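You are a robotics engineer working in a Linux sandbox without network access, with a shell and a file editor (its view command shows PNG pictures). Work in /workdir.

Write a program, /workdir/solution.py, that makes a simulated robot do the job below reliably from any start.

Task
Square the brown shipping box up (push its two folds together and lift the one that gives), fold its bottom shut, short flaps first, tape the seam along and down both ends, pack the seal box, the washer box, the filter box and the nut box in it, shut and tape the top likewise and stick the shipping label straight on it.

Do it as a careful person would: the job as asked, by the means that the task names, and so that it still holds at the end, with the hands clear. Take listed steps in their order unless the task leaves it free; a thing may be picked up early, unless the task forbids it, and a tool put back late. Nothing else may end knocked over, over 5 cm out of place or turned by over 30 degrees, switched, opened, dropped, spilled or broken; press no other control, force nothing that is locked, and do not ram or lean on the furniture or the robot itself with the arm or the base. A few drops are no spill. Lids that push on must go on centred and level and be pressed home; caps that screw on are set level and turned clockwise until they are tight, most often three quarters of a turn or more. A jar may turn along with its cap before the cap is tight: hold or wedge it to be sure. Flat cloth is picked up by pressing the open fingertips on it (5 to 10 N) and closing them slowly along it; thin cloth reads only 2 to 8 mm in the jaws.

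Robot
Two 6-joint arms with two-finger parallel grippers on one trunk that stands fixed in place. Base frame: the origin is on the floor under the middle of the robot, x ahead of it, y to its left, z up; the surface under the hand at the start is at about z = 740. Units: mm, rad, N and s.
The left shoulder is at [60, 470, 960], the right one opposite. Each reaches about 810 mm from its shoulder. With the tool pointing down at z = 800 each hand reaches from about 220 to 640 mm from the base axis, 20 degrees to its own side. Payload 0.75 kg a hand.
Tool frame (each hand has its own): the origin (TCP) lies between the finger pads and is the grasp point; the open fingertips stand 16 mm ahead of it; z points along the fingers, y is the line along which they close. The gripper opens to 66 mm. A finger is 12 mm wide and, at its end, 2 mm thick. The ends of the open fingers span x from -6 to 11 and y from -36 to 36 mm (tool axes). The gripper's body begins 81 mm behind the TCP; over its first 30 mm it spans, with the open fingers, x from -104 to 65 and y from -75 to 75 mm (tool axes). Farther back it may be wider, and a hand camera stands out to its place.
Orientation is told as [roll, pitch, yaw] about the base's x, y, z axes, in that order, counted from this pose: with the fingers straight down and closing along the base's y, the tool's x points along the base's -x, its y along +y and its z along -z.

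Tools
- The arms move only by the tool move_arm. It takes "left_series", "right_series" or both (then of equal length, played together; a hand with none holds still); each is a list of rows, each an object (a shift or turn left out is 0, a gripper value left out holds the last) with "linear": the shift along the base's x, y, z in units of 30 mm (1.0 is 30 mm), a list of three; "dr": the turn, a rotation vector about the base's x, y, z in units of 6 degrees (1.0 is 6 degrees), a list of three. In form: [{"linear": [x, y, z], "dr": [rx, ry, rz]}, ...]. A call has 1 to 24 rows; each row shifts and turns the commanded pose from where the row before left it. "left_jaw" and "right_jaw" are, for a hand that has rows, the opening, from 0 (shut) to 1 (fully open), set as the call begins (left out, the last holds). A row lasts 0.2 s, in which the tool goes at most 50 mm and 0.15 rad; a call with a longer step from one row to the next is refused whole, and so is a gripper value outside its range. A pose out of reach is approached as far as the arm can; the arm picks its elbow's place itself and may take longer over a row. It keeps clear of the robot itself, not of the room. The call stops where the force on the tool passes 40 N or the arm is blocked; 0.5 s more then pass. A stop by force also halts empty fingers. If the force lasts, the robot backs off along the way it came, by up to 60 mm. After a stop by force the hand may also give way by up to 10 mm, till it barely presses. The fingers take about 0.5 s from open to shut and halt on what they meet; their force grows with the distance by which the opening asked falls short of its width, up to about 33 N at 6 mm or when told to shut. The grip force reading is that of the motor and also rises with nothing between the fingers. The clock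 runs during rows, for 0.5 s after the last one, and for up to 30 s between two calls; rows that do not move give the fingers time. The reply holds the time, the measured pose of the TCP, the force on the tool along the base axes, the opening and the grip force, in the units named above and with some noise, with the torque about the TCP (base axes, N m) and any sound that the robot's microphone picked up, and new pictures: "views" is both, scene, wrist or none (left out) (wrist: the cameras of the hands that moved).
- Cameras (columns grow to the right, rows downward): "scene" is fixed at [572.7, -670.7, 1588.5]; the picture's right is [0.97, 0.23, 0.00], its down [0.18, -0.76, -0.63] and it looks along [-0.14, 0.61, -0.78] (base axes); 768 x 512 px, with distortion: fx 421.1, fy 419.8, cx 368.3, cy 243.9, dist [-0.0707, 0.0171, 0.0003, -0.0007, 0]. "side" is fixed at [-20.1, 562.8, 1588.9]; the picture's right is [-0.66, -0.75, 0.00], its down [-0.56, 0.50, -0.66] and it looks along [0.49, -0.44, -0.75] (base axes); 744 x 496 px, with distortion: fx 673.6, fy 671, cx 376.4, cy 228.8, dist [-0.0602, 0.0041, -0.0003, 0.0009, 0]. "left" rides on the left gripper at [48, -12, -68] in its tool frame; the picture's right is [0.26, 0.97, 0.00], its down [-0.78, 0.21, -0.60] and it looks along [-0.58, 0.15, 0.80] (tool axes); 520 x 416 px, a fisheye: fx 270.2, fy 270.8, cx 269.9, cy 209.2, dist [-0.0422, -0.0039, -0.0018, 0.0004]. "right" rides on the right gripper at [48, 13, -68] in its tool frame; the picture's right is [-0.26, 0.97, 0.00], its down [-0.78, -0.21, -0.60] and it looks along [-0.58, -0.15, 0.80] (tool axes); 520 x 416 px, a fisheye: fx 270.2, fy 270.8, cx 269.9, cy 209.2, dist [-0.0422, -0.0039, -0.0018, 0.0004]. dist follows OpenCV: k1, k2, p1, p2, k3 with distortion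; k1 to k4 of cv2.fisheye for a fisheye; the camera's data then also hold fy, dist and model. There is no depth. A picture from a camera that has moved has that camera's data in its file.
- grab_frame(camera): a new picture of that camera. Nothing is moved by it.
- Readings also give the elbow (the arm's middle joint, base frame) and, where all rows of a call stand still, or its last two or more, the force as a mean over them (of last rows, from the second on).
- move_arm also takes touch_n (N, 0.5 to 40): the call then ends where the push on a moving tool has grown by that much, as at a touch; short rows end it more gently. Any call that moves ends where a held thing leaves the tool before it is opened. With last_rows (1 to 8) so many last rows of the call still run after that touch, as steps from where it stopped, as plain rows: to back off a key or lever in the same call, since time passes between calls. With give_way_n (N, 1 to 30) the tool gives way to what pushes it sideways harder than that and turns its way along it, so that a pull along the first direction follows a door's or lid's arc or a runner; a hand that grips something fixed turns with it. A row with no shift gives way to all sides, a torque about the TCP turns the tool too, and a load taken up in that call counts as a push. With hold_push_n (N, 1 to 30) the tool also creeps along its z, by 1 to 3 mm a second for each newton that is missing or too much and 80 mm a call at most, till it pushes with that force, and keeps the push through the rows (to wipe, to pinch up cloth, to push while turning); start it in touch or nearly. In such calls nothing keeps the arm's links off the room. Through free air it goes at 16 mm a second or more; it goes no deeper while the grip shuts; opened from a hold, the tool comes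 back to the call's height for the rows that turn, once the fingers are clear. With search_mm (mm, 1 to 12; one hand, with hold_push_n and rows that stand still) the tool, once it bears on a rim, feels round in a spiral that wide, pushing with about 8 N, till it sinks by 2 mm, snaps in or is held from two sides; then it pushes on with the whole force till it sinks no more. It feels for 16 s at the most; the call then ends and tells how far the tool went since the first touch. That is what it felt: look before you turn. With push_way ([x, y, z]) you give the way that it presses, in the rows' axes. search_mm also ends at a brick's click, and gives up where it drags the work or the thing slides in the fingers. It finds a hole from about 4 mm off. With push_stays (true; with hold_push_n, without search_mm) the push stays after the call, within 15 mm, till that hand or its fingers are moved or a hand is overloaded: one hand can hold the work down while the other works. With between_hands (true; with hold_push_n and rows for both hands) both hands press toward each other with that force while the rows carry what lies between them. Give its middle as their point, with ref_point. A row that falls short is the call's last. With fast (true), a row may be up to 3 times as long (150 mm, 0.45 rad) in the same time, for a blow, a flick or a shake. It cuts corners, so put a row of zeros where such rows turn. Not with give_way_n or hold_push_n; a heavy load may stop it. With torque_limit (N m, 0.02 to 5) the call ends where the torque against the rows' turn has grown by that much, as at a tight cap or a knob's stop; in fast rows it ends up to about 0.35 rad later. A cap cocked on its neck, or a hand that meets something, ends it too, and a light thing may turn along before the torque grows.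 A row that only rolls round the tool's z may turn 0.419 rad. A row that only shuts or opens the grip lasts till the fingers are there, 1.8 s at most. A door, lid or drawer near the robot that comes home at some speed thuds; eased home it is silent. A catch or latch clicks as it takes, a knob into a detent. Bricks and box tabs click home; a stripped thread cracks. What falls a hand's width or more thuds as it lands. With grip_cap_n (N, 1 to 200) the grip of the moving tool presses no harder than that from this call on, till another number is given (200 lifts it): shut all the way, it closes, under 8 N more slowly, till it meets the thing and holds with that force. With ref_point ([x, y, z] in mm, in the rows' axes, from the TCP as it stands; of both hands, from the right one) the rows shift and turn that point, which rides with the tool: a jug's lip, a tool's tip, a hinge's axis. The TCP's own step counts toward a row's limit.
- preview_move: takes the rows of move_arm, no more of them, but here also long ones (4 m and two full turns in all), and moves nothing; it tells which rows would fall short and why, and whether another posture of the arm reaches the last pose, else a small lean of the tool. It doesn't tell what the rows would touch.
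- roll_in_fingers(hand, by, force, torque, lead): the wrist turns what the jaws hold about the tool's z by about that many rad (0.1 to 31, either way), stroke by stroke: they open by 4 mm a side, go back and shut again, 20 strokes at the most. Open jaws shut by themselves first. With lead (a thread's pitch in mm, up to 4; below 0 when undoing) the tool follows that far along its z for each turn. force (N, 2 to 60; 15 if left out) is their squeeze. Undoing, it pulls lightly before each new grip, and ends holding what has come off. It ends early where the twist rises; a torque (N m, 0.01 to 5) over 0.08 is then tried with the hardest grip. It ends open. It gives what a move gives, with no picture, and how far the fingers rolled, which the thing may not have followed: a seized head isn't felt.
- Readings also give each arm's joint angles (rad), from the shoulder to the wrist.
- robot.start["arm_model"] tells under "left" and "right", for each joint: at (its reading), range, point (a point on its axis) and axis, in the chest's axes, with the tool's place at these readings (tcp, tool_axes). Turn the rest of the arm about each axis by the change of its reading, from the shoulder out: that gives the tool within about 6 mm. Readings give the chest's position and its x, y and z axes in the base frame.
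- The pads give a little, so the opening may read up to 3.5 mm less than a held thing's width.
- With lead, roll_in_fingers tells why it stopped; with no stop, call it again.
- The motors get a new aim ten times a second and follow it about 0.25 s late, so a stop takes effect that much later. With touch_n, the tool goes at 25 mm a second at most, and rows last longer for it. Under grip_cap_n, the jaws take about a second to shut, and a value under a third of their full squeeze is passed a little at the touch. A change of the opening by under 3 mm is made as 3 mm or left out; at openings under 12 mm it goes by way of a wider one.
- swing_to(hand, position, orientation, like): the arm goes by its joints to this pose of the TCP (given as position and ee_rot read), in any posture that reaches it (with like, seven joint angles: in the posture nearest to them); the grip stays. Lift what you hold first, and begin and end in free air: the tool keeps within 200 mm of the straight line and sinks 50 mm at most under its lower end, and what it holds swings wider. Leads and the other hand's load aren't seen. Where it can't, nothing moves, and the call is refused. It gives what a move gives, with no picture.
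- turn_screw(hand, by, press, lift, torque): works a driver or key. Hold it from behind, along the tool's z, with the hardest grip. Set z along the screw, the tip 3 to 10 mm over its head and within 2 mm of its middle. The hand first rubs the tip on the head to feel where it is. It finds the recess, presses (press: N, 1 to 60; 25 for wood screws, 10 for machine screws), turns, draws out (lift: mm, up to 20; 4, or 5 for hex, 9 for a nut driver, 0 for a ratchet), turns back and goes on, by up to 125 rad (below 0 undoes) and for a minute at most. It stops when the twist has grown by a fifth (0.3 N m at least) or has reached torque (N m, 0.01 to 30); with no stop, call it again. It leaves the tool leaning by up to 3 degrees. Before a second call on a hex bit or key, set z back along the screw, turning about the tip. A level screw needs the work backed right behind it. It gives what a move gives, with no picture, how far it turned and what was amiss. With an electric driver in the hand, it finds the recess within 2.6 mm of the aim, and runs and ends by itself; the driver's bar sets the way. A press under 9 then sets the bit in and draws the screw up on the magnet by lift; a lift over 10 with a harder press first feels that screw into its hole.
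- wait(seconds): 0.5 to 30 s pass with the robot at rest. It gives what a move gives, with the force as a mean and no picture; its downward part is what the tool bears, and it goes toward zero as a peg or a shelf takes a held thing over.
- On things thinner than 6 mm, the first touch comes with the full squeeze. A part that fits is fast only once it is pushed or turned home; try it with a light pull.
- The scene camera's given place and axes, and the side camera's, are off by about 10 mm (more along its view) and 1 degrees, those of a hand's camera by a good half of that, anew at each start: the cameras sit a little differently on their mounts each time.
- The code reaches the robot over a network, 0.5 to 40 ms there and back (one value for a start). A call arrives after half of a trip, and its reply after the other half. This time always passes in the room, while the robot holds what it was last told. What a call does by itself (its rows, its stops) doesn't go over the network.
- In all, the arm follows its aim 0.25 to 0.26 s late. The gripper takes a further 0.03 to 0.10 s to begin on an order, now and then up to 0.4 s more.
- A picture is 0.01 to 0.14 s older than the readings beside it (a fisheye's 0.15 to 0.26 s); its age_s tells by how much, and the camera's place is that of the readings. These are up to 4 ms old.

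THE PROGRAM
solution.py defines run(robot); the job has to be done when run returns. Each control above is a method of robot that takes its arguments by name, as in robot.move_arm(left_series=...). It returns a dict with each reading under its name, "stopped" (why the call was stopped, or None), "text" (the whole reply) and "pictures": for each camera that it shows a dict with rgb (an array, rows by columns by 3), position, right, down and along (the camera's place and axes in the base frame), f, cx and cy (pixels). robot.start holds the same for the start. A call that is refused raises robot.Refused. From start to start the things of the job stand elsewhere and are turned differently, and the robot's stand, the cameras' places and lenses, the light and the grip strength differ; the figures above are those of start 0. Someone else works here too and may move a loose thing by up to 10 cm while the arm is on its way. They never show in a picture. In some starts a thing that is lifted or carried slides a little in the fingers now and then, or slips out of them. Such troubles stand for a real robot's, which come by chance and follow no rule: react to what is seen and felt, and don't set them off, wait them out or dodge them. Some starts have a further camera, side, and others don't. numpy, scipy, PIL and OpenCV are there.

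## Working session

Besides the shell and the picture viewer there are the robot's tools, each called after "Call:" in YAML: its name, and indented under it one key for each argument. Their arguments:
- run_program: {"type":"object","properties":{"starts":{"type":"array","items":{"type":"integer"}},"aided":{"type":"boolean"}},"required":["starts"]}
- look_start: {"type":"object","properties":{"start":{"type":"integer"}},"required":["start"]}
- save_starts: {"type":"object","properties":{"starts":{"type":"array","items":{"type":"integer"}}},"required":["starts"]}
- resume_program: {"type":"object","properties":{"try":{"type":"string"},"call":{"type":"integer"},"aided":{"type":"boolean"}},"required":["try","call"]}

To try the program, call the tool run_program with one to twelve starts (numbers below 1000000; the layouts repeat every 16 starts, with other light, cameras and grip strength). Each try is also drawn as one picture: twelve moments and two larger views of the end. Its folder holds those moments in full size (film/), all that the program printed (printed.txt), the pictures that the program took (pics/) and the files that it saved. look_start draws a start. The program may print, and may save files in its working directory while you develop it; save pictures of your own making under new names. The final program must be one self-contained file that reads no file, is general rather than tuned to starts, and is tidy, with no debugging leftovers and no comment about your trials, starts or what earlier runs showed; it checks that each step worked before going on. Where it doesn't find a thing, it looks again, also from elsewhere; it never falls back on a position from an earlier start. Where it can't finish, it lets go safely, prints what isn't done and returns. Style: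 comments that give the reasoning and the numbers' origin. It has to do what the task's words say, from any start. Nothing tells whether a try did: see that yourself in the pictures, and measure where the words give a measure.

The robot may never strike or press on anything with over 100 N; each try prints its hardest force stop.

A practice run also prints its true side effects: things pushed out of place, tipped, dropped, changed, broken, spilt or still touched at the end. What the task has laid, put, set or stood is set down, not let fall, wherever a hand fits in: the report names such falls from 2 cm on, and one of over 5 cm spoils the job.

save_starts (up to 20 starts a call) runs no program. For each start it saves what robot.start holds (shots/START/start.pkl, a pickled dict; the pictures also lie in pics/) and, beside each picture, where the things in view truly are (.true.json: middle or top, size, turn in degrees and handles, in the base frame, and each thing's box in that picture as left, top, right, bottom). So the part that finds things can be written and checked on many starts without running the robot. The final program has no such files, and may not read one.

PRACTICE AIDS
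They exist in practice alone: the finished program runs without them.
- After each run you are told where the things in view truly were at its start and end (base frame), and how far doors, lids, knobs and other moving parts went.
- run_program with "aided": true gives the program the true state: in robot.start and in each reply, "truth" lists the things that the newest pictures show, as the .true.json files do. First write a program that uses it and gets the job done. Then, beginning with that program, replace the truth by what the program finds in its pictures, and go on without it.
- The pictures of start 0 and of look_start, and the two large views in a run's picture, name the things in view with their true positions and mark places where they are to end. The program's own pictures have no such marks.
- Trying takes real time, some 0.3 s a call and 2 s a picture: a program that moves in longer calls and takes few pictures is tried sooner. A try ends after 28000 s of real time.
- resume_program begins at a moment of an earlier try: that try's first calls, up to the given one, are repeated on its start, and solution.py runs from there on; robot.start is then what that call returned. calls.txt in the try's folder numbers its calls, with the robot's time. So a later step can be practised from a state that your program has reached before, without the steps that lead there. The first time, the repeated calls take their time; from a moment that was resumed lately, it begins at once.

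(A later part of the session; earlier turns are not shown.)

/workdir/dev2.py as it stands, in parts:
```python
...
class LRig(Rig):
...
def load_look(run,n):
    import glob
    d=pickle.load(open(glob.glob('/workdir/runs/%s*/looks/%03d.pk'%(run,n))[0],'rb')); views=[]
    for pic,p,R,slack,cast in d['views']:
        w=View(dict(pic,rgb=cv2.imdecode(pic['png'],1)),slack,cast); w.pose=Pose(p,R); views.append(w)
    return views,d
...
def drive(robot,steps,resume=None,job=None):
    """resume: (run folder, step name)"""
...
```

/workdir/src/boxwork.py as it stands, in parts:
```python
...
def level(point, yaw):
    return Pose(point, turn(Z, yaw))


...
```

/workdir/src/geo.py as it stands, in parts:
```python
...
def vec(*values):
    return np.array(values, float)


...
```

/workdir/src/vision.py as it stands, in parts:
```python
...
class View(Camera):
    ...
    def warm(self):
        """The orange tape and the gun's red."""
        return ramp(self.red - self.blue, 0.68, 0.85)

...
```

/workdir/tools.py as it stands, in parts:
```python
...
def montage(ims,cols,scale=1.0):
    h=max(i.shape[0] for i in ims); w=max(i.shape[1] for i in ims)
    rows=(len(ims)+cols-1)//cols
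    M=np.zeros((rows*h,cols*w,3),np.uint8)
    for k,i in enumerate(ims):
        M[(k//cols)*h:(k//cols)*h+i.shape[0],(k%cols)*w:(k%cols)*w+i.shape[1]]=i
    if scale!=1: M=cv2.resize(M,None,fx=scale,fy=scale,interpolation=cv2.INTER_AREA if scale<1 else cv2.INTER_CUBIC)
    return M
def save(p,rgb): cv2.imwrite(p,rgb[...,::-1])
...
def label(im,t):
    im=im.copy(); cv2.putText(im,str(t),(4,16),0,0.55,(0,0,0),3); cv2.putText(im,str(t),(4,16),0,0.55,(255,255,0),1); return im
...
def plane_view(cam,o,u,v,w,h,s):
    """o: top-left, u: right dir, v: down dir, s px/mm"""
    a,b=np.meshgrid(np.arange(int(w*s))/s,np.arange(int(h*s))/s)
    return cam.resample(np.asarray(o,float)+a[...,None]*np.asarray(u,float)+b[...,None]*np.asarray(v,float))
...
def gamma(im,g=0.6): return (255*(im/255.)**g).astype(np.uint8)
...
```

Call:
resume_program:
  try: "069_start0"
  call: 298
  aided: true

```text
start 0: the program ran to its end; ended at 969 s after 404 calls; force stops 0; side effects: none; picture: runs/071_start0/film.png
truly, at the start (base frame, mm): brown shipping box middle [438.0, 69.0, 742.0], turned -101.0 degrees; seal box middle [442.0, 400.0, 764.0], turned -44.0 degrees; brown shipping box inside top [394.0, 78.0, 818.0], turned -101.0 degrees; washer box middle [513.0, 470.0, 766.0], turned -49.0 degrees; filter box middle [533.0, 307.0, 763.0], turned -47.0 degrees; nut box middle [604.0, 377.0, 765.0], turned -43.0 degrees; shipping label middle [439.0, -465.0, 821.0], turned -94.0 degrees; order board middle [519.0, 392.0, 743.0], turned -136.0 degrees; brown shipping box back bottom flap middle [321.0, -60.0, 751.0], turned to 0.0 degrees (shut 90.0, open 0.0); brown shipping box back wall middle [408.0, -78.0, 751.0], turned to 178.0 degrees (shut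 90.0, open 0.0); brown shipping box front bottom flap middle [351.0, 87.0, 742.0], turned to 0.0 degrees (shut 90.0, open 0.0); brown shipping box right wall middle [401.0, -113.0, 744.0], turned to 2.0 degrees (shut 90.0, open 0.0); brown shipping box left bottom flap middle [362.0, 120.0, 748.0], turned to 0.0 degrees (shut 90.0, open 0.0); brown shipping box left wall middle [445.0, 103.0, 748.0], turned to 2.0 degrees (shut 90.0, open 0.0); brown shipping box back top flap middle [495.0, -96.0, 751.0], turned to 0.0 degrees (shut 90.0, open 0.0); brown shipping box left top flap middle [528.0, 87.0, 748.0], turned to 0.0 degrees (shut 90.0, open 0.0)
truly, at the end (base frame, mm): brown shipping box middle [344.0, -89.0, 792.0], turned 153.0 degrees; seal box middle [379.0, -61.0, 764.0], turned -117.0 degrees; washer box middle [392.0, 17.0, 765.0], turned -25.0 degrees; filter box middle [324.0, -26.0, 764.0], turned -118.0 degrees; nut box middle [364.0, -43.0, 801.0], turned -116.0 degrees; shipping label middle [321.0, -114.0, 787.0], turned 153.0 degrees; brown shipping box right top flap middle [313.0, 15.0, 839.0], turned to 90.0 degrees (shut 90.0, open 0.0); brown shipping box back top flap middle [394.0, 16.0, 843.0], turned to 90.1 degrees (shut 90.0, open 0.0); brown shipping box front top flap middle [362.0, -55.0, 843.0], turned to 90.3 degrees (shut 90.0, open 0.0); brown shipping box right wall middle [278.0, 32.0, 792.0], turned to 88.6 degrees (shut 90.0, open 0.0); brown shipping box back wall middle [411.0, 50.0, 792.0], turned to 91.4 degrees (shut 90.0, open 0.0); brown shipping box left top flap middle [443.0, -54.0, 838.0], turned to 91.2 degrees (shut 90.0, open 0.0); brown shipping box back bottom flap middle [394.0, 16.0, 742.0], turned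 to 90.0 degrees (shut 90.0, open 0.0); red tape gun middle [415.0, -330.0, 775.0], turned -4.0 degrees; brown shipping box left wall middle [477.0, -70.0, 792.0], turned to 88.6 degrees (shut 90.0, open 0.0); brown shipping box front bottom flap middle [362.0, -55.0, 742.0], turned to 90.0 degrees (shut 90.0, open 0.0)
truly, parts that move: brown shipping box back bottom flap turns from 90 (shut) to 0 (open) degrees: 0 at the start, 0 to 90.3 on the way, 90 at the end; brown shipping box back wall turns from 90 (shut) to 0 (open) degrees: 178 at the start, 91.4 to 178 on the way, 91.4 at the end; brown shipping box front bottom flap turns from 90 (shut) to 0 (open) degrees: 0 at the start, 0 to 90.3 on the way, 90 at the end; brown shipping box right wall turns from 90 (shut) to 0 (open) degrees: 2 at the start, 2 to 88.6 on the way, 88.6 at the end; brown shipping box left bottom flap turns from 90 (shut) to 0 (open) degrees: 0 at the start, 0 to 90 on the way, 89.7 at the end; brown shipping box left wall turns from 90 (shut) to 0 (open) degrees: 2 at the start, 2 to 88.6 on the way, 88.6 at the end; brown shipping box back top flap turns from 90 (shut) to 0 (open) degrees: 0 at the start, -93.3 to 90.3 on the way, 90.1 at the end; brown shipping box left top flap turns from 90 (shut) to 0 (open) degrees: 0 at the start, 0 to 152.4 on the way, 91.2 at the end
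```

```bash
cd /workdir; W=190 ./last
```

```text
== 071_start0  (702 calls)
=== see_tape t424 n1
tape [0.0 0.0 0.0 0.0 0.0 0.0] [0.0 0.0 0.0 0.0 0.0 0.0 0.0 0.0 0.0 nan nan nan] [-10.0 -14.0 -18.0 -22.0 nan nan] [-22.0 -18.0 0.0 0.0 0.0 0.0 0.0 2.0 4.0 nan nan nan]
=== turn_over t428 n6
s 0.00 [-1.0 -3.1 1.3] [-4.3 -1.1 -4.4]
s 0.00 [0.1 -0.3 3.2] [-0.7 1.4 4.0]
s 0.25 [-2.3 -0.9 0.2] [-0.6 2.1 3.0]
s 0.50 [-0.8 -2.2 0.4] [1.8 -0.7 0.7]
s 0.75 [-0.3 2.5 -4.4] [-3.8 1.2 -0.2]
s 1.00 [-0.0 -0.5 -2.8] [0.9 0.4 1.4]
s 1.00 [-0.4 -1.1 -0.1] [1.1 -0.3 -2.8]
  see#2 the box q0.89 n201 [2 -4 -1 -0 -0 -1 88 1 -0 -1 2] | [347 -48 792] y148.0 t90 c88 fb=90 rb=90
   top [389.7 15.2 844.7] -32.6
=== open_wide t468 n27
splayed l e[-2 -10 7] F[0 -5 7] r e[1 1 1] F[0 4 7] [346 -45 792] y148.0 t90 c88 bb=90 fb=90 rb=90 bt=-92 ft=-93
  see#3 the box q0.90 n205 [1 5 -1 0 -0 -0 88 -0 0 -48 -48] | [350 -42 792] y147.0 t90 c88 fb=90 rb=90 bt=-51 ft=-51
   top [393.4 19.3 844.1] -33.1
=== pack t490 n41
  see#4 the seal box q1.00 n56 [451 394 783 -44] | [442 400 764] y-44.0 t0
  see#5 the seal box q1.00 n82 [450 394 783 -44] | [442 400 764] y-44.0 t0
holds 55.7
in l e[0 0 0] F[-8 11 2] r e[-2 -1 0] F[2 1 0] [350 -42 792] y147.0 t90 c88 bb=90 fb=90 lb=90 rb=90 ft=-51
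  see#6 the box q0.89 n228 [1 -0 -1 0 0 0 88 -0 0 -48 -48] | [350 -42 792] y147.0 t90 c88 fb=90 rb=90 bt=-51 ft=-51
   top [393.9 18.7 843.5] -33.0
   in box sea [20 -32 -80] y90 t5
  see#7 the washer box q0.80 n64 [522 464 786 -49] | [513 470 766] y-49.0 t0
  see#8 the washer box q1.00 n83 [522 463 787 -49] | [513 470 766] y-49.0 t0
holds 49.2
in l e[0 0 0] F[-6 10 2] r e[-4 -0 -2] F[0 0 -0] [351 -44 792] y147.0 t90 c88 bb=90 fb=90 lb=90 rb=90 bt=-51
  see#9 the box q0.90 n225 [2 -1 -0 0 0 -0 88 -0 0 -48 -48] | [351 -44 792] y147.0 t90 c88 fb=90 rb=90 bt=-51 ft=-51
   top [395.0 17.1 843.3] -33.3
   in box sea [19 -35 -79] y90 t5 was [-6 40 -76] y1 t0
  see#10 the filter box q1.00 n61 [542 300 780 -47] | [533 307 763] y-47.0 t0
  see#11 the filter box q1.00 n72 [540 300 781 -47] | [533 307 763] y-47.0 t0
holds 44.4
in l e[0 0 0] F[-9 11 7] r e[-2 -0 -1] F[2 0 0] [355 -49 792] y147.0 t90 c88 bb=90 fb=90 lb=90 rb=90 ft=-51
  see#12 the box q0.89 n217 [10 -2 -0 0 0 0 88 -1 0 -49 -48] | [359 -52 792] y147.0 t90 c88 fb=90 rb=90 bt=-51 ft=-51
   top [402.2 10.2 843.0] -32.9
   in box sea [20 -36 -79] y90 t5 was [-8 39 -77] y2 t3 fil [-47 -29 -79] y90 t0
  see#13 the nut box q1.00 n79 [614 370 784 -43] | [604 377 765] y-43.0 t0
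  see#14 the nut box q1.00 n82 [612 369 785 -43] | [604 377 765] y-43.0 t0
holds 51.3
   SHORT ('place_item', 65) ['left hand out of reach, approached as fa:row 14 (row 14: the arm is stretched; short by 11.0 mm and 0']
in l e[0 0 0] F[7 -9 8] r e[-3 0 -2] F[0 0 -0] [359 -52 792] y147.0 t90 c88 bb=90 fb=90 lb=90 rb=90 ft=-51
  see#15 the box q0.90 n230 [-0 -0 -0 0 -0 -0 88 -0 0 -49 -48] | [359 -52 792] y147.0 t90 c88 fb=90 rb=90 bt=-51 ft=-51
   top [401.8 10.0 842.8] -33.0
   in box sea [20 -36 -79] y91 t5 was [-8 39 -78] y2 t3 fil [-47 -29 -79] y90 t0 nut [-2 -26 -40] y92 t4
=== fold2 t640 n161
-- drag_to_spot 
  see#16 the box q0.84 n203 [-1 1 0 0 -0 -0 88 -0 1 -48 -49] | [338 -106 792] y148.0 t90 c88 rb=90 bt=-49 ft=-51
   top [380.1 -43.8 843.0] -32.3
-- fold_short_flaps 
deep l e[21 -2 14] F[11 -11 10] r e[-15 15 6] F[-10 -3 7] [340 -105 792] y149.0 t90 c88 bb=90 lb=90 rb=90 bt=-49 lt=152 rt=139
  see#17 the box q0.90 n214 [0 2 0 -0 0 1 88 83 91 -49 -46] | [341 -105 792] y149.0 t90 c88 fb=90 rb=90 bt=-49 ft=-51 lt=92 rt=83
   top [381.6 -42.3 843.3] -31.3
-- fold_near_flap 
near down l e[-14 -13 -0] F[-5 -2 2] r e[6 8 19] F[-1 -3 22] [321 -117 792] y147.0 t90 c88 bb=90 fb=90 rb=90 bt=-47 ft=90 lt=92 rt=90
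  see#18 the box q0.94 n193 [-4 -11 0 0 0 -1 88 86 91 46 -47] | [331 -111 792] y148.0 t90 c88 fb=90 rb=90 bt=-48 ft=49 lt=92 rt=85
   top [373.1 -49.5 843.4] -32.4
-- fold_far_flap 
far down l e[-5 -14 9] F[-0 3 13] r e[-2 -1 -4] F[-2 -4 -0] [335 -111 792] y151.0 t90 c88 bb=90 fb=90 rb=90 bt=90 ft=48 lt=91 rt=90
  see#19 the box q0.92 n190 [-2 2 0 -0 0 3 88 101 90 46 53] | [334 -110 792] y151.0 t90 c88 bb=90 rb=90 bt=50 ft=48 lt=91 rt=88
   top [372.9 -46.5 843.5] -29.1
=== tape2 t763 n253
held l e[6 -7 26] F[-1 0 20] r e[1 2 5] F[-0 2 -2] [334 -110 792] y151.0 t90 c88 bb=90 fb=90 lb=90 rb=90 bt=90 ft=90 lt=91 rt=90
  see#20 the box q0.94 n148 [-0 1 0 0 -0 -0 89 84 81 87 85] | [334 -110 792] y151.0 t90 c88 bb=90 fb=90 lb=90 rb=90 bt=90 ft=90 lt=91 rt=90
   top [372.7 -45.8 843.7] -29.3
  see#21 the tape gun q0.79 n66 [4 1 -0 0 0 1] | 
  see#22 the tape gun q0.70 n46 [-1 -1 0 0 0 -1] | [412 -327 775] y-4.0 t0
  see#23 the grip q0.48 n43 [3 0 -4 1 1 0] | 
   seen grip [-190.0 33.5 -3.0] delta 52.0 twist 0.0
   grip p [-196.4 37.1 -0.1] delta 47.9 twist -0.2 w 21.6
   HEARD heard: rip
   HEARD heard: snap, rip
   HEARD heard: rip
   HEARD heard: rip
   HEARD heard: rip
   HEARD heard: rip, rip
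   HEARD heard: rip
   HEARD heard: rip
   HEARD heard: rip, rip
   HEARD heard: snap, rip
   HEARD heard: rip, snap, rip
   HEARD heard: snap
  see#24 the grip q0.54 n21 [8 0 -0 1 10 -0] | 
  see#25 the box q0.91 n255 [-3 3 0 -0 0 0 89 80 82 86 85] | [333 -105 792] y151.0 t90 c89 fb=90 rb=90 bt=90 ft=90 lt=91 rt=90
   top [371.5 -41.2 843.7] -29.1
tape [0.0 0.0 0.0 0.0 nan nan] [0.0 0.0 0.0 0.0 0.0 0.0 0.0 0.0 0.0 0.0 0.0 0.0] [-2.0 -6.0 -10.0 -14.0 nan nan] [-16.0 -12.0 -8.0 0.0 0.0 0.0 0.0 2.0 0.0 0.0 2.0 0.0]
taped False
=== stick_label t879 n333
  see#27 the label q1.00 n92 [432 -499 822 -9] | [436 -495 821] y-98.0 t0
   in box sea [20 -37 -80] y90 t5 was [-6 39 -79] y2 t3 fil [-45 -31 -80] y89 t0 nut [-2 -27 -43] y91 t1 shi [8 -38 36] y92 t38
   SHORT ('lay_label', 35) ["right hand out of reach, approached as f:row 5 (row 5: the arm would meet the robot's body; short by "]
   SHORT ('lay_label', 35) ["right hand out of reach, approached as f:row 1 (row 1: the arm would meet the robot's body; short by "]
   SHORT ('lay_label', 35) ["right hand out of reach, approached as f:row 1 (row 1: the arm would meet the robot's body; short by "]
   SHORT ('lay_label', 35) ["right hand out of reach, approached as f:row 1 (row 1: the arm would meet the robot's body; short by "]
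   SHORT ('lay_label', 38) ["right hand out of reach, approached as f:row 1 (row 1: the arm would meet the robot's body; short by "]
   in box sea [19 -36 -80] y90 t5 was [-6 39 -79] y2 t3 fil [-45 -31 -80] y89 t0 nut [-2 -27 -43] y91 t1 shi [-22 -136 24] y121 t69
dab [-2.2 -1.8 3.6] [-5.1 -4.9 24.0]
dab [-2.5 25.6 3.5] [-5.1 -7.0 24.4]
dab [-1.8 -28.0 3.8] [-5.0 -6.5 25.1]
dab [38.0 -0.7 3.6] [-3.7 -4.8 26.0]
dab [38.4 26.7 3.8] [-3.2 -6.1 23.6]
dab [37.7 -29.4 0.5] [-5.5 -5.2 21.7]
dab [-36.9 -0.5 3.6] [-2.9 -5.3 26.9]
dab [-29.2 25.2 3.5] [0.3 -6.8 22.6]
dab [-41.6 -36.6 -15.9] [1.1 1.6 2.9]
  see#32 the box q0.91 n251 [0 20 -0 -0 -0 2 89 81 82 85 84] | [344 -89 792] y153.0 t90 c89 bb=90 rb=90 bt=90 ft=90 lt=91 rt=90
   top [381.3 -24.1 843.7] -27.5
   in box sea [20 -16 -80] y92 t5 was [-6 58 -79] y4 t3 fil [-45 -12 -80] y91 t0 nut [-1 -8 -43] y93 t1 shi [-5 -91 -57] y2 t57
=== end t969 n404
```

```bash
cd /workdir && ls -l --time-style=+%T runs/071_start0/*.pk | awk '{print $6,$7}' | sort; ./py - <<'EOF'
from dev2 import *
from tools import *
ims=[]
for n in (1,26,27):
    v,d=load_look('071',n)
    ims+=[label(gamma(w.rgb,0.85),n) for w in v]
v,d=load_look('071',25); ims.append(v[1].rgb)
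save('tmp/v.png',montage(ims,3,0.9))
EOF
```

```text
04:17:01 runs/071_start0/ck_see_tape.pk
04:17:10 runs/071_start0/ck_turn_over.pk
04:18:17 runs/071_start0/ck_open_wide.pk
04:18:51 runs/071_start0/ck_pack.pk
04:22:45 runs/071_start0/ck_fold2.pk
04:26:41 runs/071_start0/ck_tape2.pk
04:31:15 runs/071_start0/ck_stick_label.pk
04:33:59 runs/071_start0/ck_end.pk
```

View /workdir/tmp/v.png

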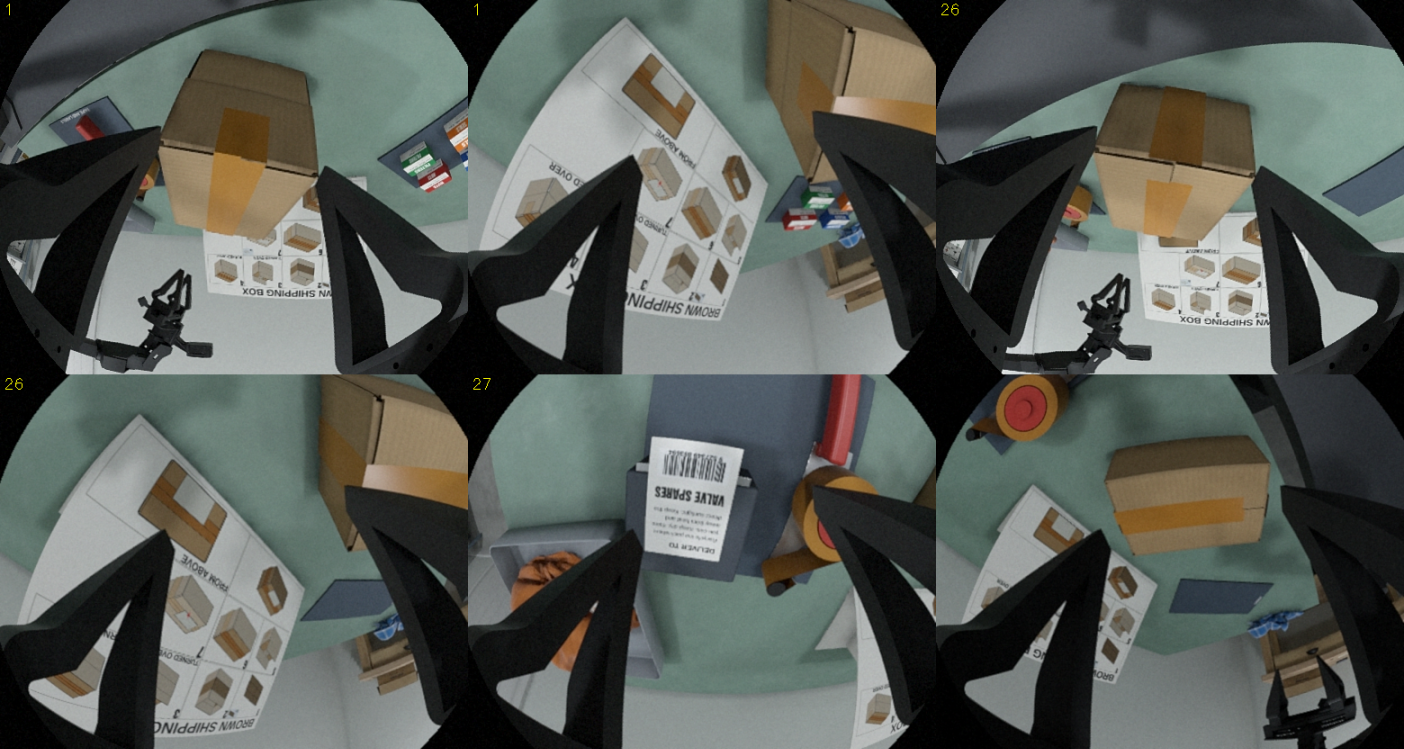

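```bash
cd /workdir && cat runs/069_start0/log.txt | cut -c1-170; ./ck 071; ls -l --time-style=+%T runs/065_*/calls.txt runs/065_*/solution.py | awk '{print $6,$7}'; cat > solution.py <<'EOF'
import sys
sys.path.insert(0,'/workdir')
from dev2 import *
from labelling import *
LRig.verbose=1
def run(robot):
    drive(robot,[('tape2',tape_seam)],('071_start0','tape2'))
EOF
```

```text
=== tape1 t309 n1
held l e[3 -6 28] F[-2 0 23] r e[4 4 2] F[-4 -3 -2] [338 -102 866] y-31.0 t90 c88 bb=90 fb=90 lb=90 rb=90 ft=2
  see#1 the box q0.89 n147 [1 0 0 0 0 -0 92 91 85 91 86] | [338 -102 866] y-31.0 t90 c88 bb=90 fb=90 lb=90 rb=90 ft=2
   top [382.2 -41.1 917.5] -31.2
  see#2 the tape gun q0.75 n64 [1 -0 -0 0 0 1] | 
  see#3 the tape gun q0.70 n46 [-3 -1 1 0 0 -1] | [410 -327 775] y-4.0 t0
  see#4 the grip q0.53 n38 [3 0 -1 0 3 0] | 
   seen grip [-193.4 33.4 -1.9] delta 48.8 twist -0.3
   grip p [-196.1 36.7 -1.2] delta 46.9 twist 0.3 w 21.6
 cmd [110 -0 -57] read [126 -2 -59] true [120 5 -61] tau 1 lean 2 dl 47 tw 0 F[9 12 -4] w21.6 fb=90 bb=90
 cmd [78 0 -57] read [115 -6 -57] true [120 3 -61] tau 5 lean 3 dl 46 tw -2 F[11 10 -3] w22.1 fb=90 bb=90
   HEARD heard: rip
 cmd [78 -3 -35] read [113 -7 -37] true [121 2 -41] tau 6 lean 2 dl 46 tw -2 F[7 1 -10] w22.1 fb=90 bb=90
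   >> heard: rip
   HEARD heard: rip
 cmd [90 -4 -15] read [113 -6 -15] true [119 5 -19] tau 5 lean 3 dl 45 tw -2 F[-2 -8 -9] w22.1 fb=90 bb=90
   >> heard: rip
 cmd [100 -4 8] read [110 -2 13] true [113 9 9] tau 3 lean 3 dl 46 tw -1 F[-4 -10 -8] w21.9 fb=90 bb=90
 cmd [98 -4 14] read [108 -0 15] true [111 10 11] tau 8 lean 3 dl 46 tw -1 F[7 11 1] w21.9 fb=90 bb=90
   HEARD heard: rip
 cmd [85 -6 -6] read [112 -0 9] true [116 9 6] tau 15 lean 4 dl 46 tw -2 F[6 8 4] w21.9 fb=90 bb=90
   >> heard: rip
   HEARD heard: rip
 cmd [40 -8 -6] read [51 2 14] true [65 14 14] tau 22 lean 6 dl 45 tw -4 F[2 8 5] w22.8 fb=90 bb=90
   >> heard: rip
   HEARD heard: rip
 cmd [-10 -8 -6] read [5 -2 13] true [15 9 14] tau 26 lean 5 dl 45 tw -3 F[1 -1 4] w22.3 fb=90 bb=90
   >> heard: rip
   HEARD heard: rip
   HEARD heard: rip, rip
 cmd [-50 -8 -8] read [-37 1 13] true [-30 10 14] tau 30 lean 6 dl 45 tw -2 F[3 -5 -1] w22.1 bb=90 fb=90
   >> heard: rip, rip
   HEARD heard: rip, rip
 cmd [-95 -8 -8] read [-82 0 11] true [-78 9 13] tau 40 lean 5 dl 45 tw -2 F[5 -7 -1] w22.1 bb=90 fb=90
   >> heard: rip, rip
   HEARD heard: rip
 cmd [-125 -8 -6] read [-116 -2 10] true [-111 8 14] tau 50 lean 5 dl 45 tw -2 F[7 -8 -3] w22.1 bb=90 fb=90
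   >> heard: rip
 cmd [-147 -6 2] read [-141 -1 12] true [-142 7 11] tau 55 lean 5 dl 45 tw -0 F[9 -10 -6] w21.6 bb=90 fb=90
 cmd [-147 -5 -10] read [-142 0 -1] true [-143 8 -1] tau 55 lean 5 dl 45 tw -0 F[-1 1 -0] w21.6 bb=90 fb=90
 cmd [-115 -5 -10] read [-127 -2 -8] true [-133 9 -13] tau 52 lean 7 dl 44 tw 1 F[-13 10 -4] w21.9 bb=90 fb=90
   HEARD heard: rip
 cmd [-96 -5 -10] read [-118 -2 -8] true [-131 9 -20] tau 48 lean 8 dl 44 tw 3 F[-14 8 -4] w22.3 bb=90 fb=90
   >> heard: rip
   HEARD heard: rip
 cmd [-96 -5 -45] read [-116 -1 -38] true [-131 16 -50] tau 48 lean 10 dl 42 tw 3 F[-6 -0 0] w22.5 bb=90 fb=90
   >> heard: rip
 cmd [-96 -5 -62] read [-114 -2 -55] true [-132 19 -68] tau 47 lean 11 dl 41 tw 4 F[-6 -1 1] w22.8 bb=90 fb=90
 cmd [-150 -5 -62] read [-142 -2 -52] true [-160 16 -63] tau 41 lean 8 dl 42 tw 4 F[8 -8 -5] w22.8 bb=90 fb=90
 cmd [-160 0 -20] read [-154 4 -16] true [-174 24 -26] tau 31 lean 8 dl 41 tw 4 F[-2 1 -9] w22.8 bb=90 fb=90
 cmd [-160 0 30] read [-155 5 33] true [-171 24 24] tau 27 lean 7 dl 42 tw 4 F[-1 1 -9] w22.5 bb=90 fb=90
   HEARD heard: snap
 cmd [-160 0 75] read [-156 8 83] true [-174 29 77] tau 22 lean 8 dl 41 tw 4 F[1 -1 -9] w22.5 bb=90 fb=90
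   >> heard: snap
  see#5 the grip q0.48 n22 [3 0 1 0 7 -1] | 
  see#6 the box q0.86 n266 [-3 6 0 0 -0 1 91 96 84 86 85] | [341 -95 866] y-29.0 t90 c88 bb=90 fb=90 lb=90 rb=90
   top [383.3 -34.3 917.8] -29.9
=== end t423 n77
071_start0 see_tape@299 turn_over@304 open_wide@325 pack@339 fold2@459 tape2@551 stick_label@631 end@702
00:00:00 runs/065_start1/calls.txt
01:24:29 runs/065_start1/solution.py
00:00:00 runs/065_start10/calls.txt
01:24:29 runs/065_start10/solution.py
00:00:00 runs/065_start4/calls.txt
01:24:27 runs/065_start4/solution.py
```

Call:
resume_program:
  try: "071_start0"
  call: 551
  aided: true

```text
start 0: the program ran to its end; ended at 881 s after 81 calls; force stops 0; side effects: none; picture: runs/072_start0/film.png
truly, at the start (base frame, mm): brown shipping box middle [438.0, 69.0, 742.0], turned -101.0 degrees; seal box middle [442.0, 400.0, 764.0], turned -44.0 degrees; brown shipping box inside top [394.0, 78.0, 818.0], turned -101.0 degrees; washer box middle [513.0, 470.0, 766.0], turned -49.0 degrees; filter box middle [533.0, 307.0, 763.0], turned -47.0 degrees; nut box middle [604.0, 377.0, 765.0], turned -43.0 degrees; shipping label middle [439.0, -465.0, 821.0], turned -94.0 degrees; order board middle [519.0, 392.0, 743.0], turned -136.0 degrees; brown shipping box back bottom flap middle [321.0, -60.0, 751.0], turned to 0.0 degrees (shut 90.0, open 0.0); brown shipping box back wall middle [408.0, -78.0, 751.0], turned to 178.0 degrees (shut 90.0, open 0.0); brown shipping box front bottom flap middle [351.0, 87.0, 742.0], turned to 0.0 degrees (shut 90.0, open 0.0); brown shipping box right wall middle [401.0, -113.0, 744.0], turned to 2.0 degrees (shut 90.0, open 0.0); brown shipping box left bottom flap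 middle [362.0, 120.0, 748.0], turned to 0.0 degrees (shut 90.0, open 0.0); brown shipping box left wall middle [445.0, 103.0, 748.0], turned to 2.0 degrees (shut 90.0, open 0.0); brown shipping box back top flap middle [495.0, -96.0, 751.0], turned to 0.0 degrees (shut 90.0, open 0.0); brown shipping box left top flap middle [528.0, 87.0, 748.0], turned to 0.0 degrees (shut 90.0, open 0.0)
truly, at the end (base frame, mm): brown shipping box middle [333.0, -104.0, 792.0], turned 152.0 degrees; seal box middle [369.0, -77.0, 764.0], turned -118.0 degrees; washer box middle [382.0, 1.0, 765.0], turned -27.0 degrees; filter box middle [314.0, -41.0, 764.0], turned -119.0 degrees; nut box middle [354.0, -59.0, 801.0], turned -117.0 degrees; shipping label middle [439.0, -486.0, 821.0], turned -98.0 degrees; brown shipping box left top flap middle [432.0, -71.0, 838.0], turned to 91.3 degrees (shut 90.0, open 0.0); brown shipping box left wall middle [466.0, -88.0, 792.0], turned to 88.6 degrees (shut 90.0, open 0.0); brown shipping box right top flap middle [303.0, 0.0, 839.0], turned to 90.0 degrees (shut 90.0, open 0.0); brown shipping box right wall middle [269.0, 17.0, 792.0], turned to 88.6 degrees (shut 90.0, open 0.0); brown shipping box front top flap middle [351.0, -70.0, 843.0], turned to 90.3 degrees (shut 90.0, open 0.0); brown shipping box left bottom flap middle [432.0, -71.0, 745.0], turned to 89.7 degrees (shut 90.0, open 0.0); red tape gun middle [412.0, -329.0, 775.0], turned -4.0 degrees; brown shipping box back top flap middle [385.0, -1.0, 843.0], turned to 90.3 degrees (shut 90.0, open 0.0); shipping box leaflet middle [702.0, -20.0, 873.0], turned -93.0 degrees; brown shipping box back wall middle [403.0, 33.0, 792.0], turned to 91.4 degrees (shut 90.0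, open 0.0)
truly, parts that move: brown shipping box back bottom flap turns from 90 (shut) to 0 (open) degrees: 0 at the start, 0 to 90.3 on the way, 90 at the end; brown shipping box back wall turns from 90 (shut) to 0 (open) degrees: 178 at the start, 91.4 to 178 on the way, 91.4 at the end; brown shipping box front bottom flap turns from 90 (shut) to 0 (open) degrees: 0 at the start, 0 to 90.3 on the way, 90 at the end; brown shipping box right wall turns from 90 (shut) to 0 (open) degrees: 2 at the start, 2 to 88.6 on the way, 88.6 at the end; brown shipping box left bottom flap turns from 90 (shut) to 0 (open) degrees: 0 at the start, 0 to 90 on the way, 89.7 at the end; brown shipping box left wall turns from 90 (shut) to 0 (open) degrees: 2 at the start, 2 to 88.6 on the way, 88.6 at the end; brown shipping box back top flap turns from 90 (shut) to 0 (open) degrees: 0 at the start, -93.3 to 90.3 on the way, 90.3 at the end; brown shipping box left top flap turns from 90 (shut) to 0 (open) degrees: 0 at the start, 0 to 152.4 on the way, 91.3 at the end
```

```bash
cd /workdir; W=150 ./last | grep -v '>> heard'; ls -l --time-style=+%T runs/072_start0/*.pk runs/072_start0/solution.py | awk '{print $6,$7}' | sort
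```

```text
== 072_start0  (632 calls)
=== tape2 t764 n1
held l e[5 -7 26] F[-1 -0 18] r e[1 2 6] F[0 2 -2] [334 -110 792] y151.0 t90 c88 bb=90 fb=90 lb=90 rb=90 bt=90 ft=90 lt=91 rt=90
  see#1 the box q0.94 n150 [-0 1 0 0 -0 -0 89 84 82 88 86] | [334 -110 792] y151.0 t90 c88 bb=90 fb=90 lb=90 rb=90 bt=90 ft=90 lt=91 rt=90
   top [372.9 -45.6 843.8] -29.2
  see#2 the tape gun q0.77 n65 [4 1 0 0 0 1] | 
  see#3 the tape gun q0.70 n47 [-2 -1 0 0 0 -1] | [412 -327 775] y-4.0 t0
  see#4 the grip q0.55 n48 [1 0 1 0 3 0] | 
   seen grip [-190.7 33.4 -3.7] delta 49.2 twist -0.4
   grip p [-191.1 36.9 2.1] delta 50.2 twist -0.3 w 21.6
 cmd [110 0 -57] read [125 -3 -54] true [121 -0 -55] tau 1 lean -0 dl 50 tw -0 F[8 9 -6] w21.6 bt=90 ft=90 bb=90 fb=90
   HEARD heard: rip
 cmd [78 -0 -57] read [114 -5 -51] true [121 -1 -53] tau 6 lean 1 dl 49 tw -2 F[12 8 -6] w22.3 bt=90 ft=90 bb=90 fb=90
   HEARD heard: snap, rip
 cmd [78 -3 -35] read [112 -6 -30] true [121 1 -32] tau 7 lean 2 dl 48 tw -3 F[6 1 -11] w22.3 bt=90 ft=90 bb=90 fb=90
 cmd [90 -4 -15] read [111 -6 -11] true [122 1 -14] tau 7 lean 1 dl 48 tw -3 F[3 2 -10] w22.3 bt=90 ft=90 bb=90 fb=90
 cmd [100 -4 8] read [109 -2 14] true [111 7 11] tau 3 lean 2 dl 48 tw -1 F[1 -0 -9] w21.9 bt=90 ft=90 bb=90 fb=90
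 cmd [98 -4 14] read [103 -2 17] true [101 4 14] tau 6 lean 1 dl 48 tw -1 F[6 11 -4] w21.9 bt=90 ft=90 bb=90 fb=90
   HEARD heard: rip
 cmd [85 -6 -6] read [97 1 15] true [96 7 13] tau 12 lean 3 dl 48 tw -1 F[5 6 3] w21.6 bt=90 ft=90 bb=90 fb=90
   HEARD heard: rip, rip
 cmd [40 -8 -6] read [52 1 14] true [51 6 13] tau 18 lean 3 dl 48 tw -1 F[3 8 1] w21.6 bt=90 ft=90 bb=90 fb=90
   HEARD heard: rip
 cmd [-10 -8 -6] read [4 -4 14] true [5 1 13] tau 23 lean 2 dl 48 tw -1 F[3 -0 2] w21.6 bt=90 ft=90 bb=90 fb=90
   HEARD heard: rip
 cmd [-50 -8 -8] read [-40 1 14] true [-41 6 14] tau 27 lean 3 dl 48 tw -1 F[2 -5 -0] w21.6 bt=90 ft=90 bb=90 fb=90
   HEARD heard: rip, rip, rip
 cmd [-95 -8 -8] read [-82 -1 13] true [-83 2 14] tau 38 lean 3 dl 49 tw -1 F[4 -6 -1] w21.6 bt=90 ft=90 bb=90 fb=90
 cmd [-125 -8 -6] read [-117 -4 10] true [-120 -1 9] tau 47 lean 3 dl 48 tw -0 F[6 -8 -3] w21.6 bt=90 ft=90 bb=90 fb=90
 cmd [-147 -6 2] read [-138 -2 15] true [-141 1 15] tau 55 lean 3 dl 48 tw -0 F[6 -7 -3] w21.6 bt=90 ft=90 bb=90 fb=90
 cmd [-147 -5 -10] read [-138 -3 3] true [-140 -0 4] tau 55 lean 3 dl 48 tw -0 F[-1 1 -2] w21.6 bt=90 ft=90 bb=90 fb=90
 cmd [-115 -5 -10] read [-123 -2 -3] true [-132 1 -8] tau 52 lean 4 dl 48 tw 1 F[-11 9 -6] w21.9 bt=90 ft=90 bb=90 fb=90
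   HEARD heard: rip
 cmd [-96 -5 -10] read [-114 -2 -3] true [-128 -2 -13] tau 49 lean 4 dl 49 tw 3 F[-12 8 -6] w22.5 bt=90 ft=90 bb=90 fb=90
   HEARD heard: rip
 cmd [-96 -5 -45] read [-111 -2 -34] true [-128 -5 -47] tau 47 lean 3 dl 50 tw 4 F[-6 0 -0] w22.8 bt=90 ft=90 bb=90 fb=90
   HEARD heard: snap, rip
 cmd [-96 -5 -62] read [-111 -2 -50] true [-129 -5 -65] tau 47 lean 2 dl 50 tw 4 F[-7 -0 -1] w22.8 bt=90 ft=90 bb=90 fb=90
 cmd [-150 -5 -62] read [-141 -2 -53] true [-161 -7 -65] tau 40 lean -0 dl 51 tw 4 F[1 0 -9] w23.0 bt=90 ft=90 bb=90 fb=90
 cmd [-160 -0 -20] read [-152 4 -14] true [-172 0 -22] tau 31 lean 0 dl 50 tw 3 F[-2 0 -8] w22.8 bt=90 ft=90 bb=90 fb=90
   HEARD heard: snap
 cmd [-160 0 30] read [-153 5 37] true [-171 2 30] tau 27 lean 0 dl 50 tw 3 F[-2 1 -9] w22.5 bt=90 ft=90 bb=90 fb=90
 cmd [-160 -0 75] read [-152 5 82] true [-167 9 76] tau 23 lean 2 dl 48 tw 2 F[-1 2 -8] w22.3 bt=90 ft=90 bb=90 fb=90
  see#5 the grip q0.62 n25 [3 0 -1 -0 9 1] | 
  see#6 the box q0.86 n224 [-4 4 -0 -0 -0 0 89 81 82 78 71] | [333 -104 792] y152.0 t90 c89 fb=90 rb=90 bt=90 ft=90 lt=91 rt=90
   top [371.1 -39.8 843.7] -28.8
tape [0.0 0.0 0.0 -2.0 -2.0 -2.0] [-2.0 0.0 0.0 0.0 -2.0 0.0 0.0 -2.0 0.0 0.0 -2.0 -2.0] [-6.0 -8.0 -12.0 -16.0 nan nan] [-16.0 -12.0 -6.0 2.0 2.0 0.0
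taped False
=== end t881 n81
04:35:27 runs/072_start0/solution.py
04:42:52 runs/072_start0/ck_tape2.pk
04:46:58 runs/072_start0/ck_end.pk
```

```bash
cd /workdir && cat > tmp/tapeview.py <<'EOF'
from dev2 import *
from tools import *
from labelling import *
import sys
def unfolded(run,n,T):
    v,d=load_look(run,n); out=[]
    b=d['truth']['inside']; 
    L=plane_view(v[0],T@vec(-HALF_L,-78,-105),T.R[:,2],T.R[:,1],105,156,2)
    TL=plane_view(v[0],T@vec(-HALF_L,-78,0),T.R[:,0],T.R[:,1],227,156,2)
    TR=plane_view(v[1],T@vec(30,-78,0),T.R[:,0],T.R[:,1],83.5,156,2)
    R=plane_view(v[1],T@vec(HALF_L,-78,0),-T.R[:,2],T.R[:,1],105,156,2)
    return gamma(np.hstack([L,TL,TR,R]),0.7)
if __name__=='__main__':
    ims=[unfolded('071',1,level([383.3,-34.3,917.8],-29.9)),unfolded('071',26,level([371.5,-41.2,843.7],-29.1)),unfolded('072',7,level([371.1,-39.8,843.7],-28.8))]
    save('tmp/v.png',montage(ims,1))
EOF
./py tmp/tapeview.py; grep -n -i "tape" runs/072_start0/printed.txt | head
```

```text
Traceback (most recent call last):
  File "/workdir/tmp/tapeview.py", line 14, in <module>
    ims=[unfolded('071',1,level([383.3,-34.3,917.8],-29.9)),unfolded('071',26,level([371.5,-41.2,843.7],-29.1)),unfolded('072',7,level([371.1,-39.8,843.7],-28.8))]
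                                                                                                                ~~~~~~~~^^^^^^^^^^^^^^^^^^^^^^^^^^^^^^^^^^^^^^^^^^
  File "/workdir/tmp/tapeview.py", line 7, in unfolded
    b=d['truth']['inside'];
      ~~~~~~~~~~^^^^^^^^^^
KeyError: 'inside'
```

View /workdir/tmp/v.png

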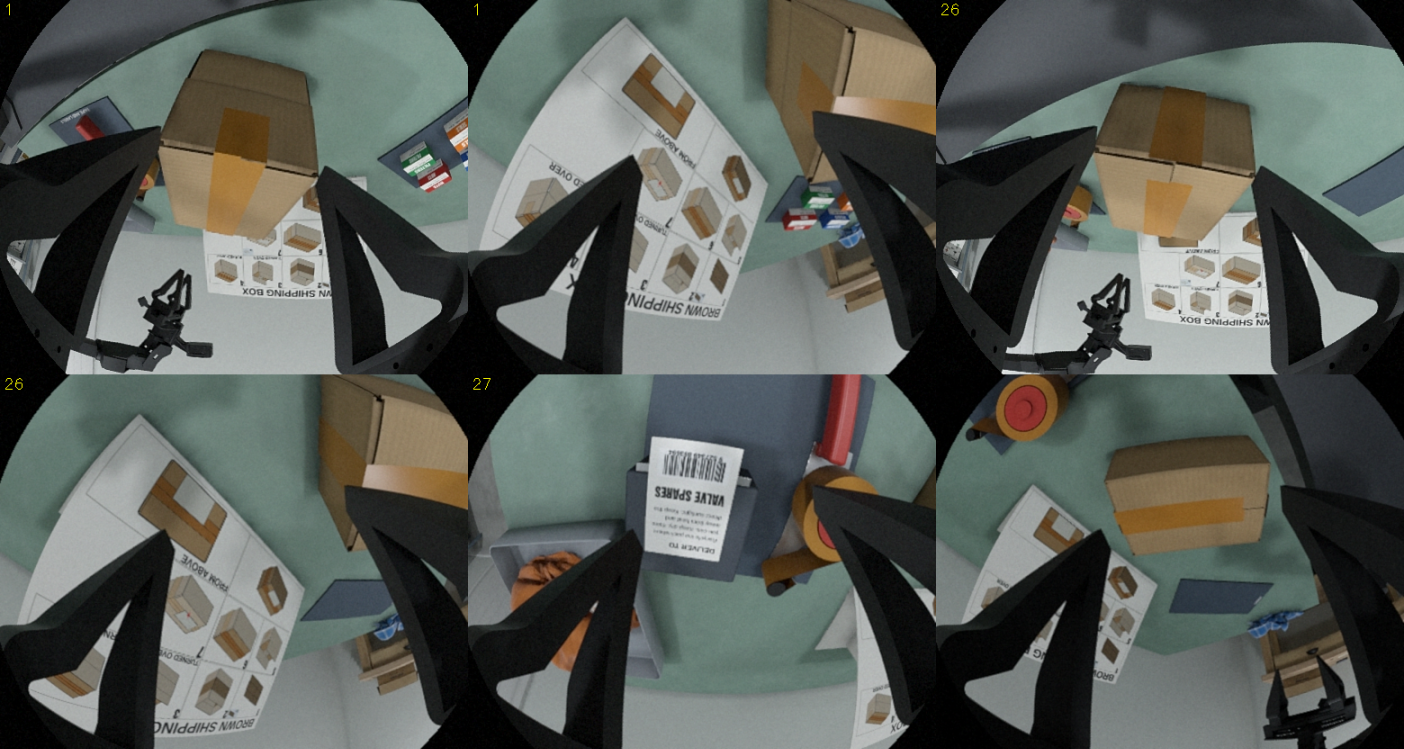

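```bash
cd /workdir && sed -i "/b=d\['truth'\]/d" tmp/tapeview.py && ./py tmp/tapeview.py
```

```text
(no output)
```

View /workdir/tmp/v.png

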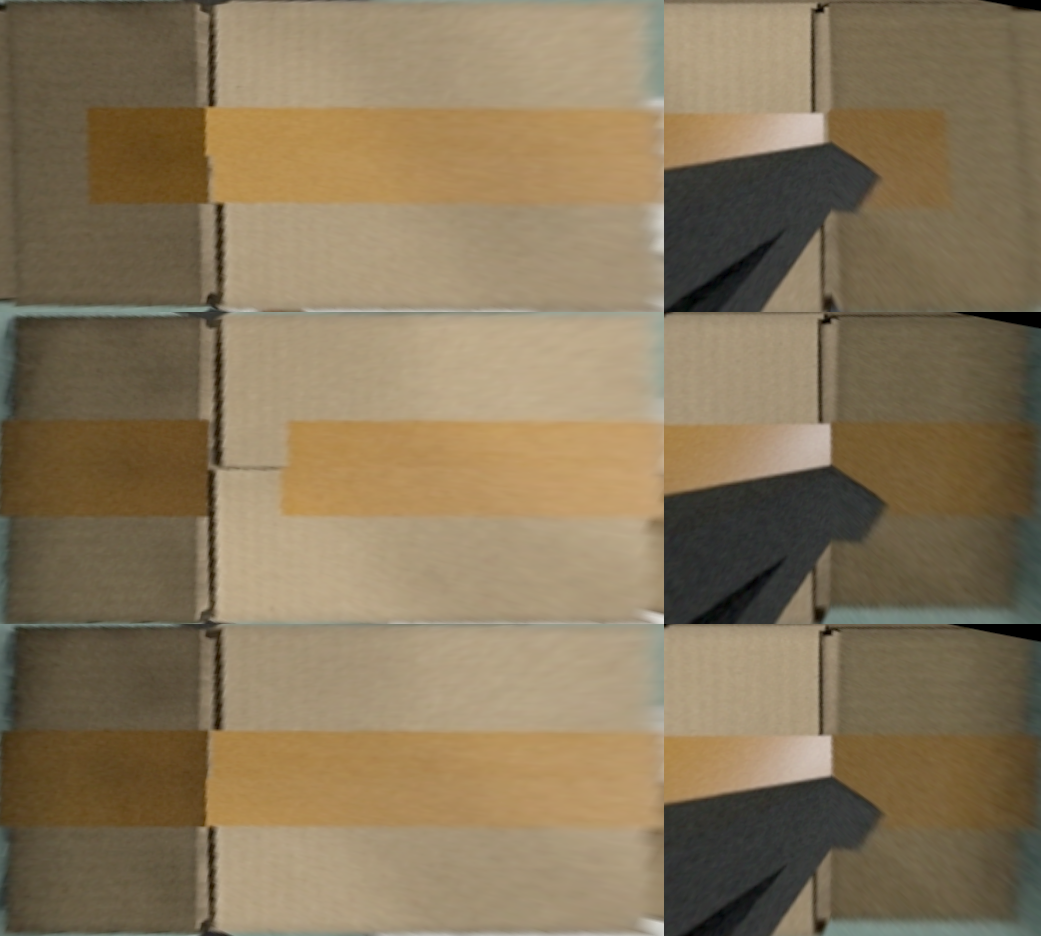

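```bash
cd /workdir && ./py - <<'EOF'
from dev2 import *
from tools import *
ims=[]
for r,n in (('072',4),('072',5),('071',23),('072',3)):
    v,d=load_look(r,n)
    for w in v[:2 if r=='072' else 1]: ims+=[label(gamma(w.rgb,0.8),n),(255*np.dstack([w.warm()]*3)).astype(np.uint8)]
save('tmp/v.png',montage(ims[:8],4,0.67))
EOF
```

```text
(no output)
```

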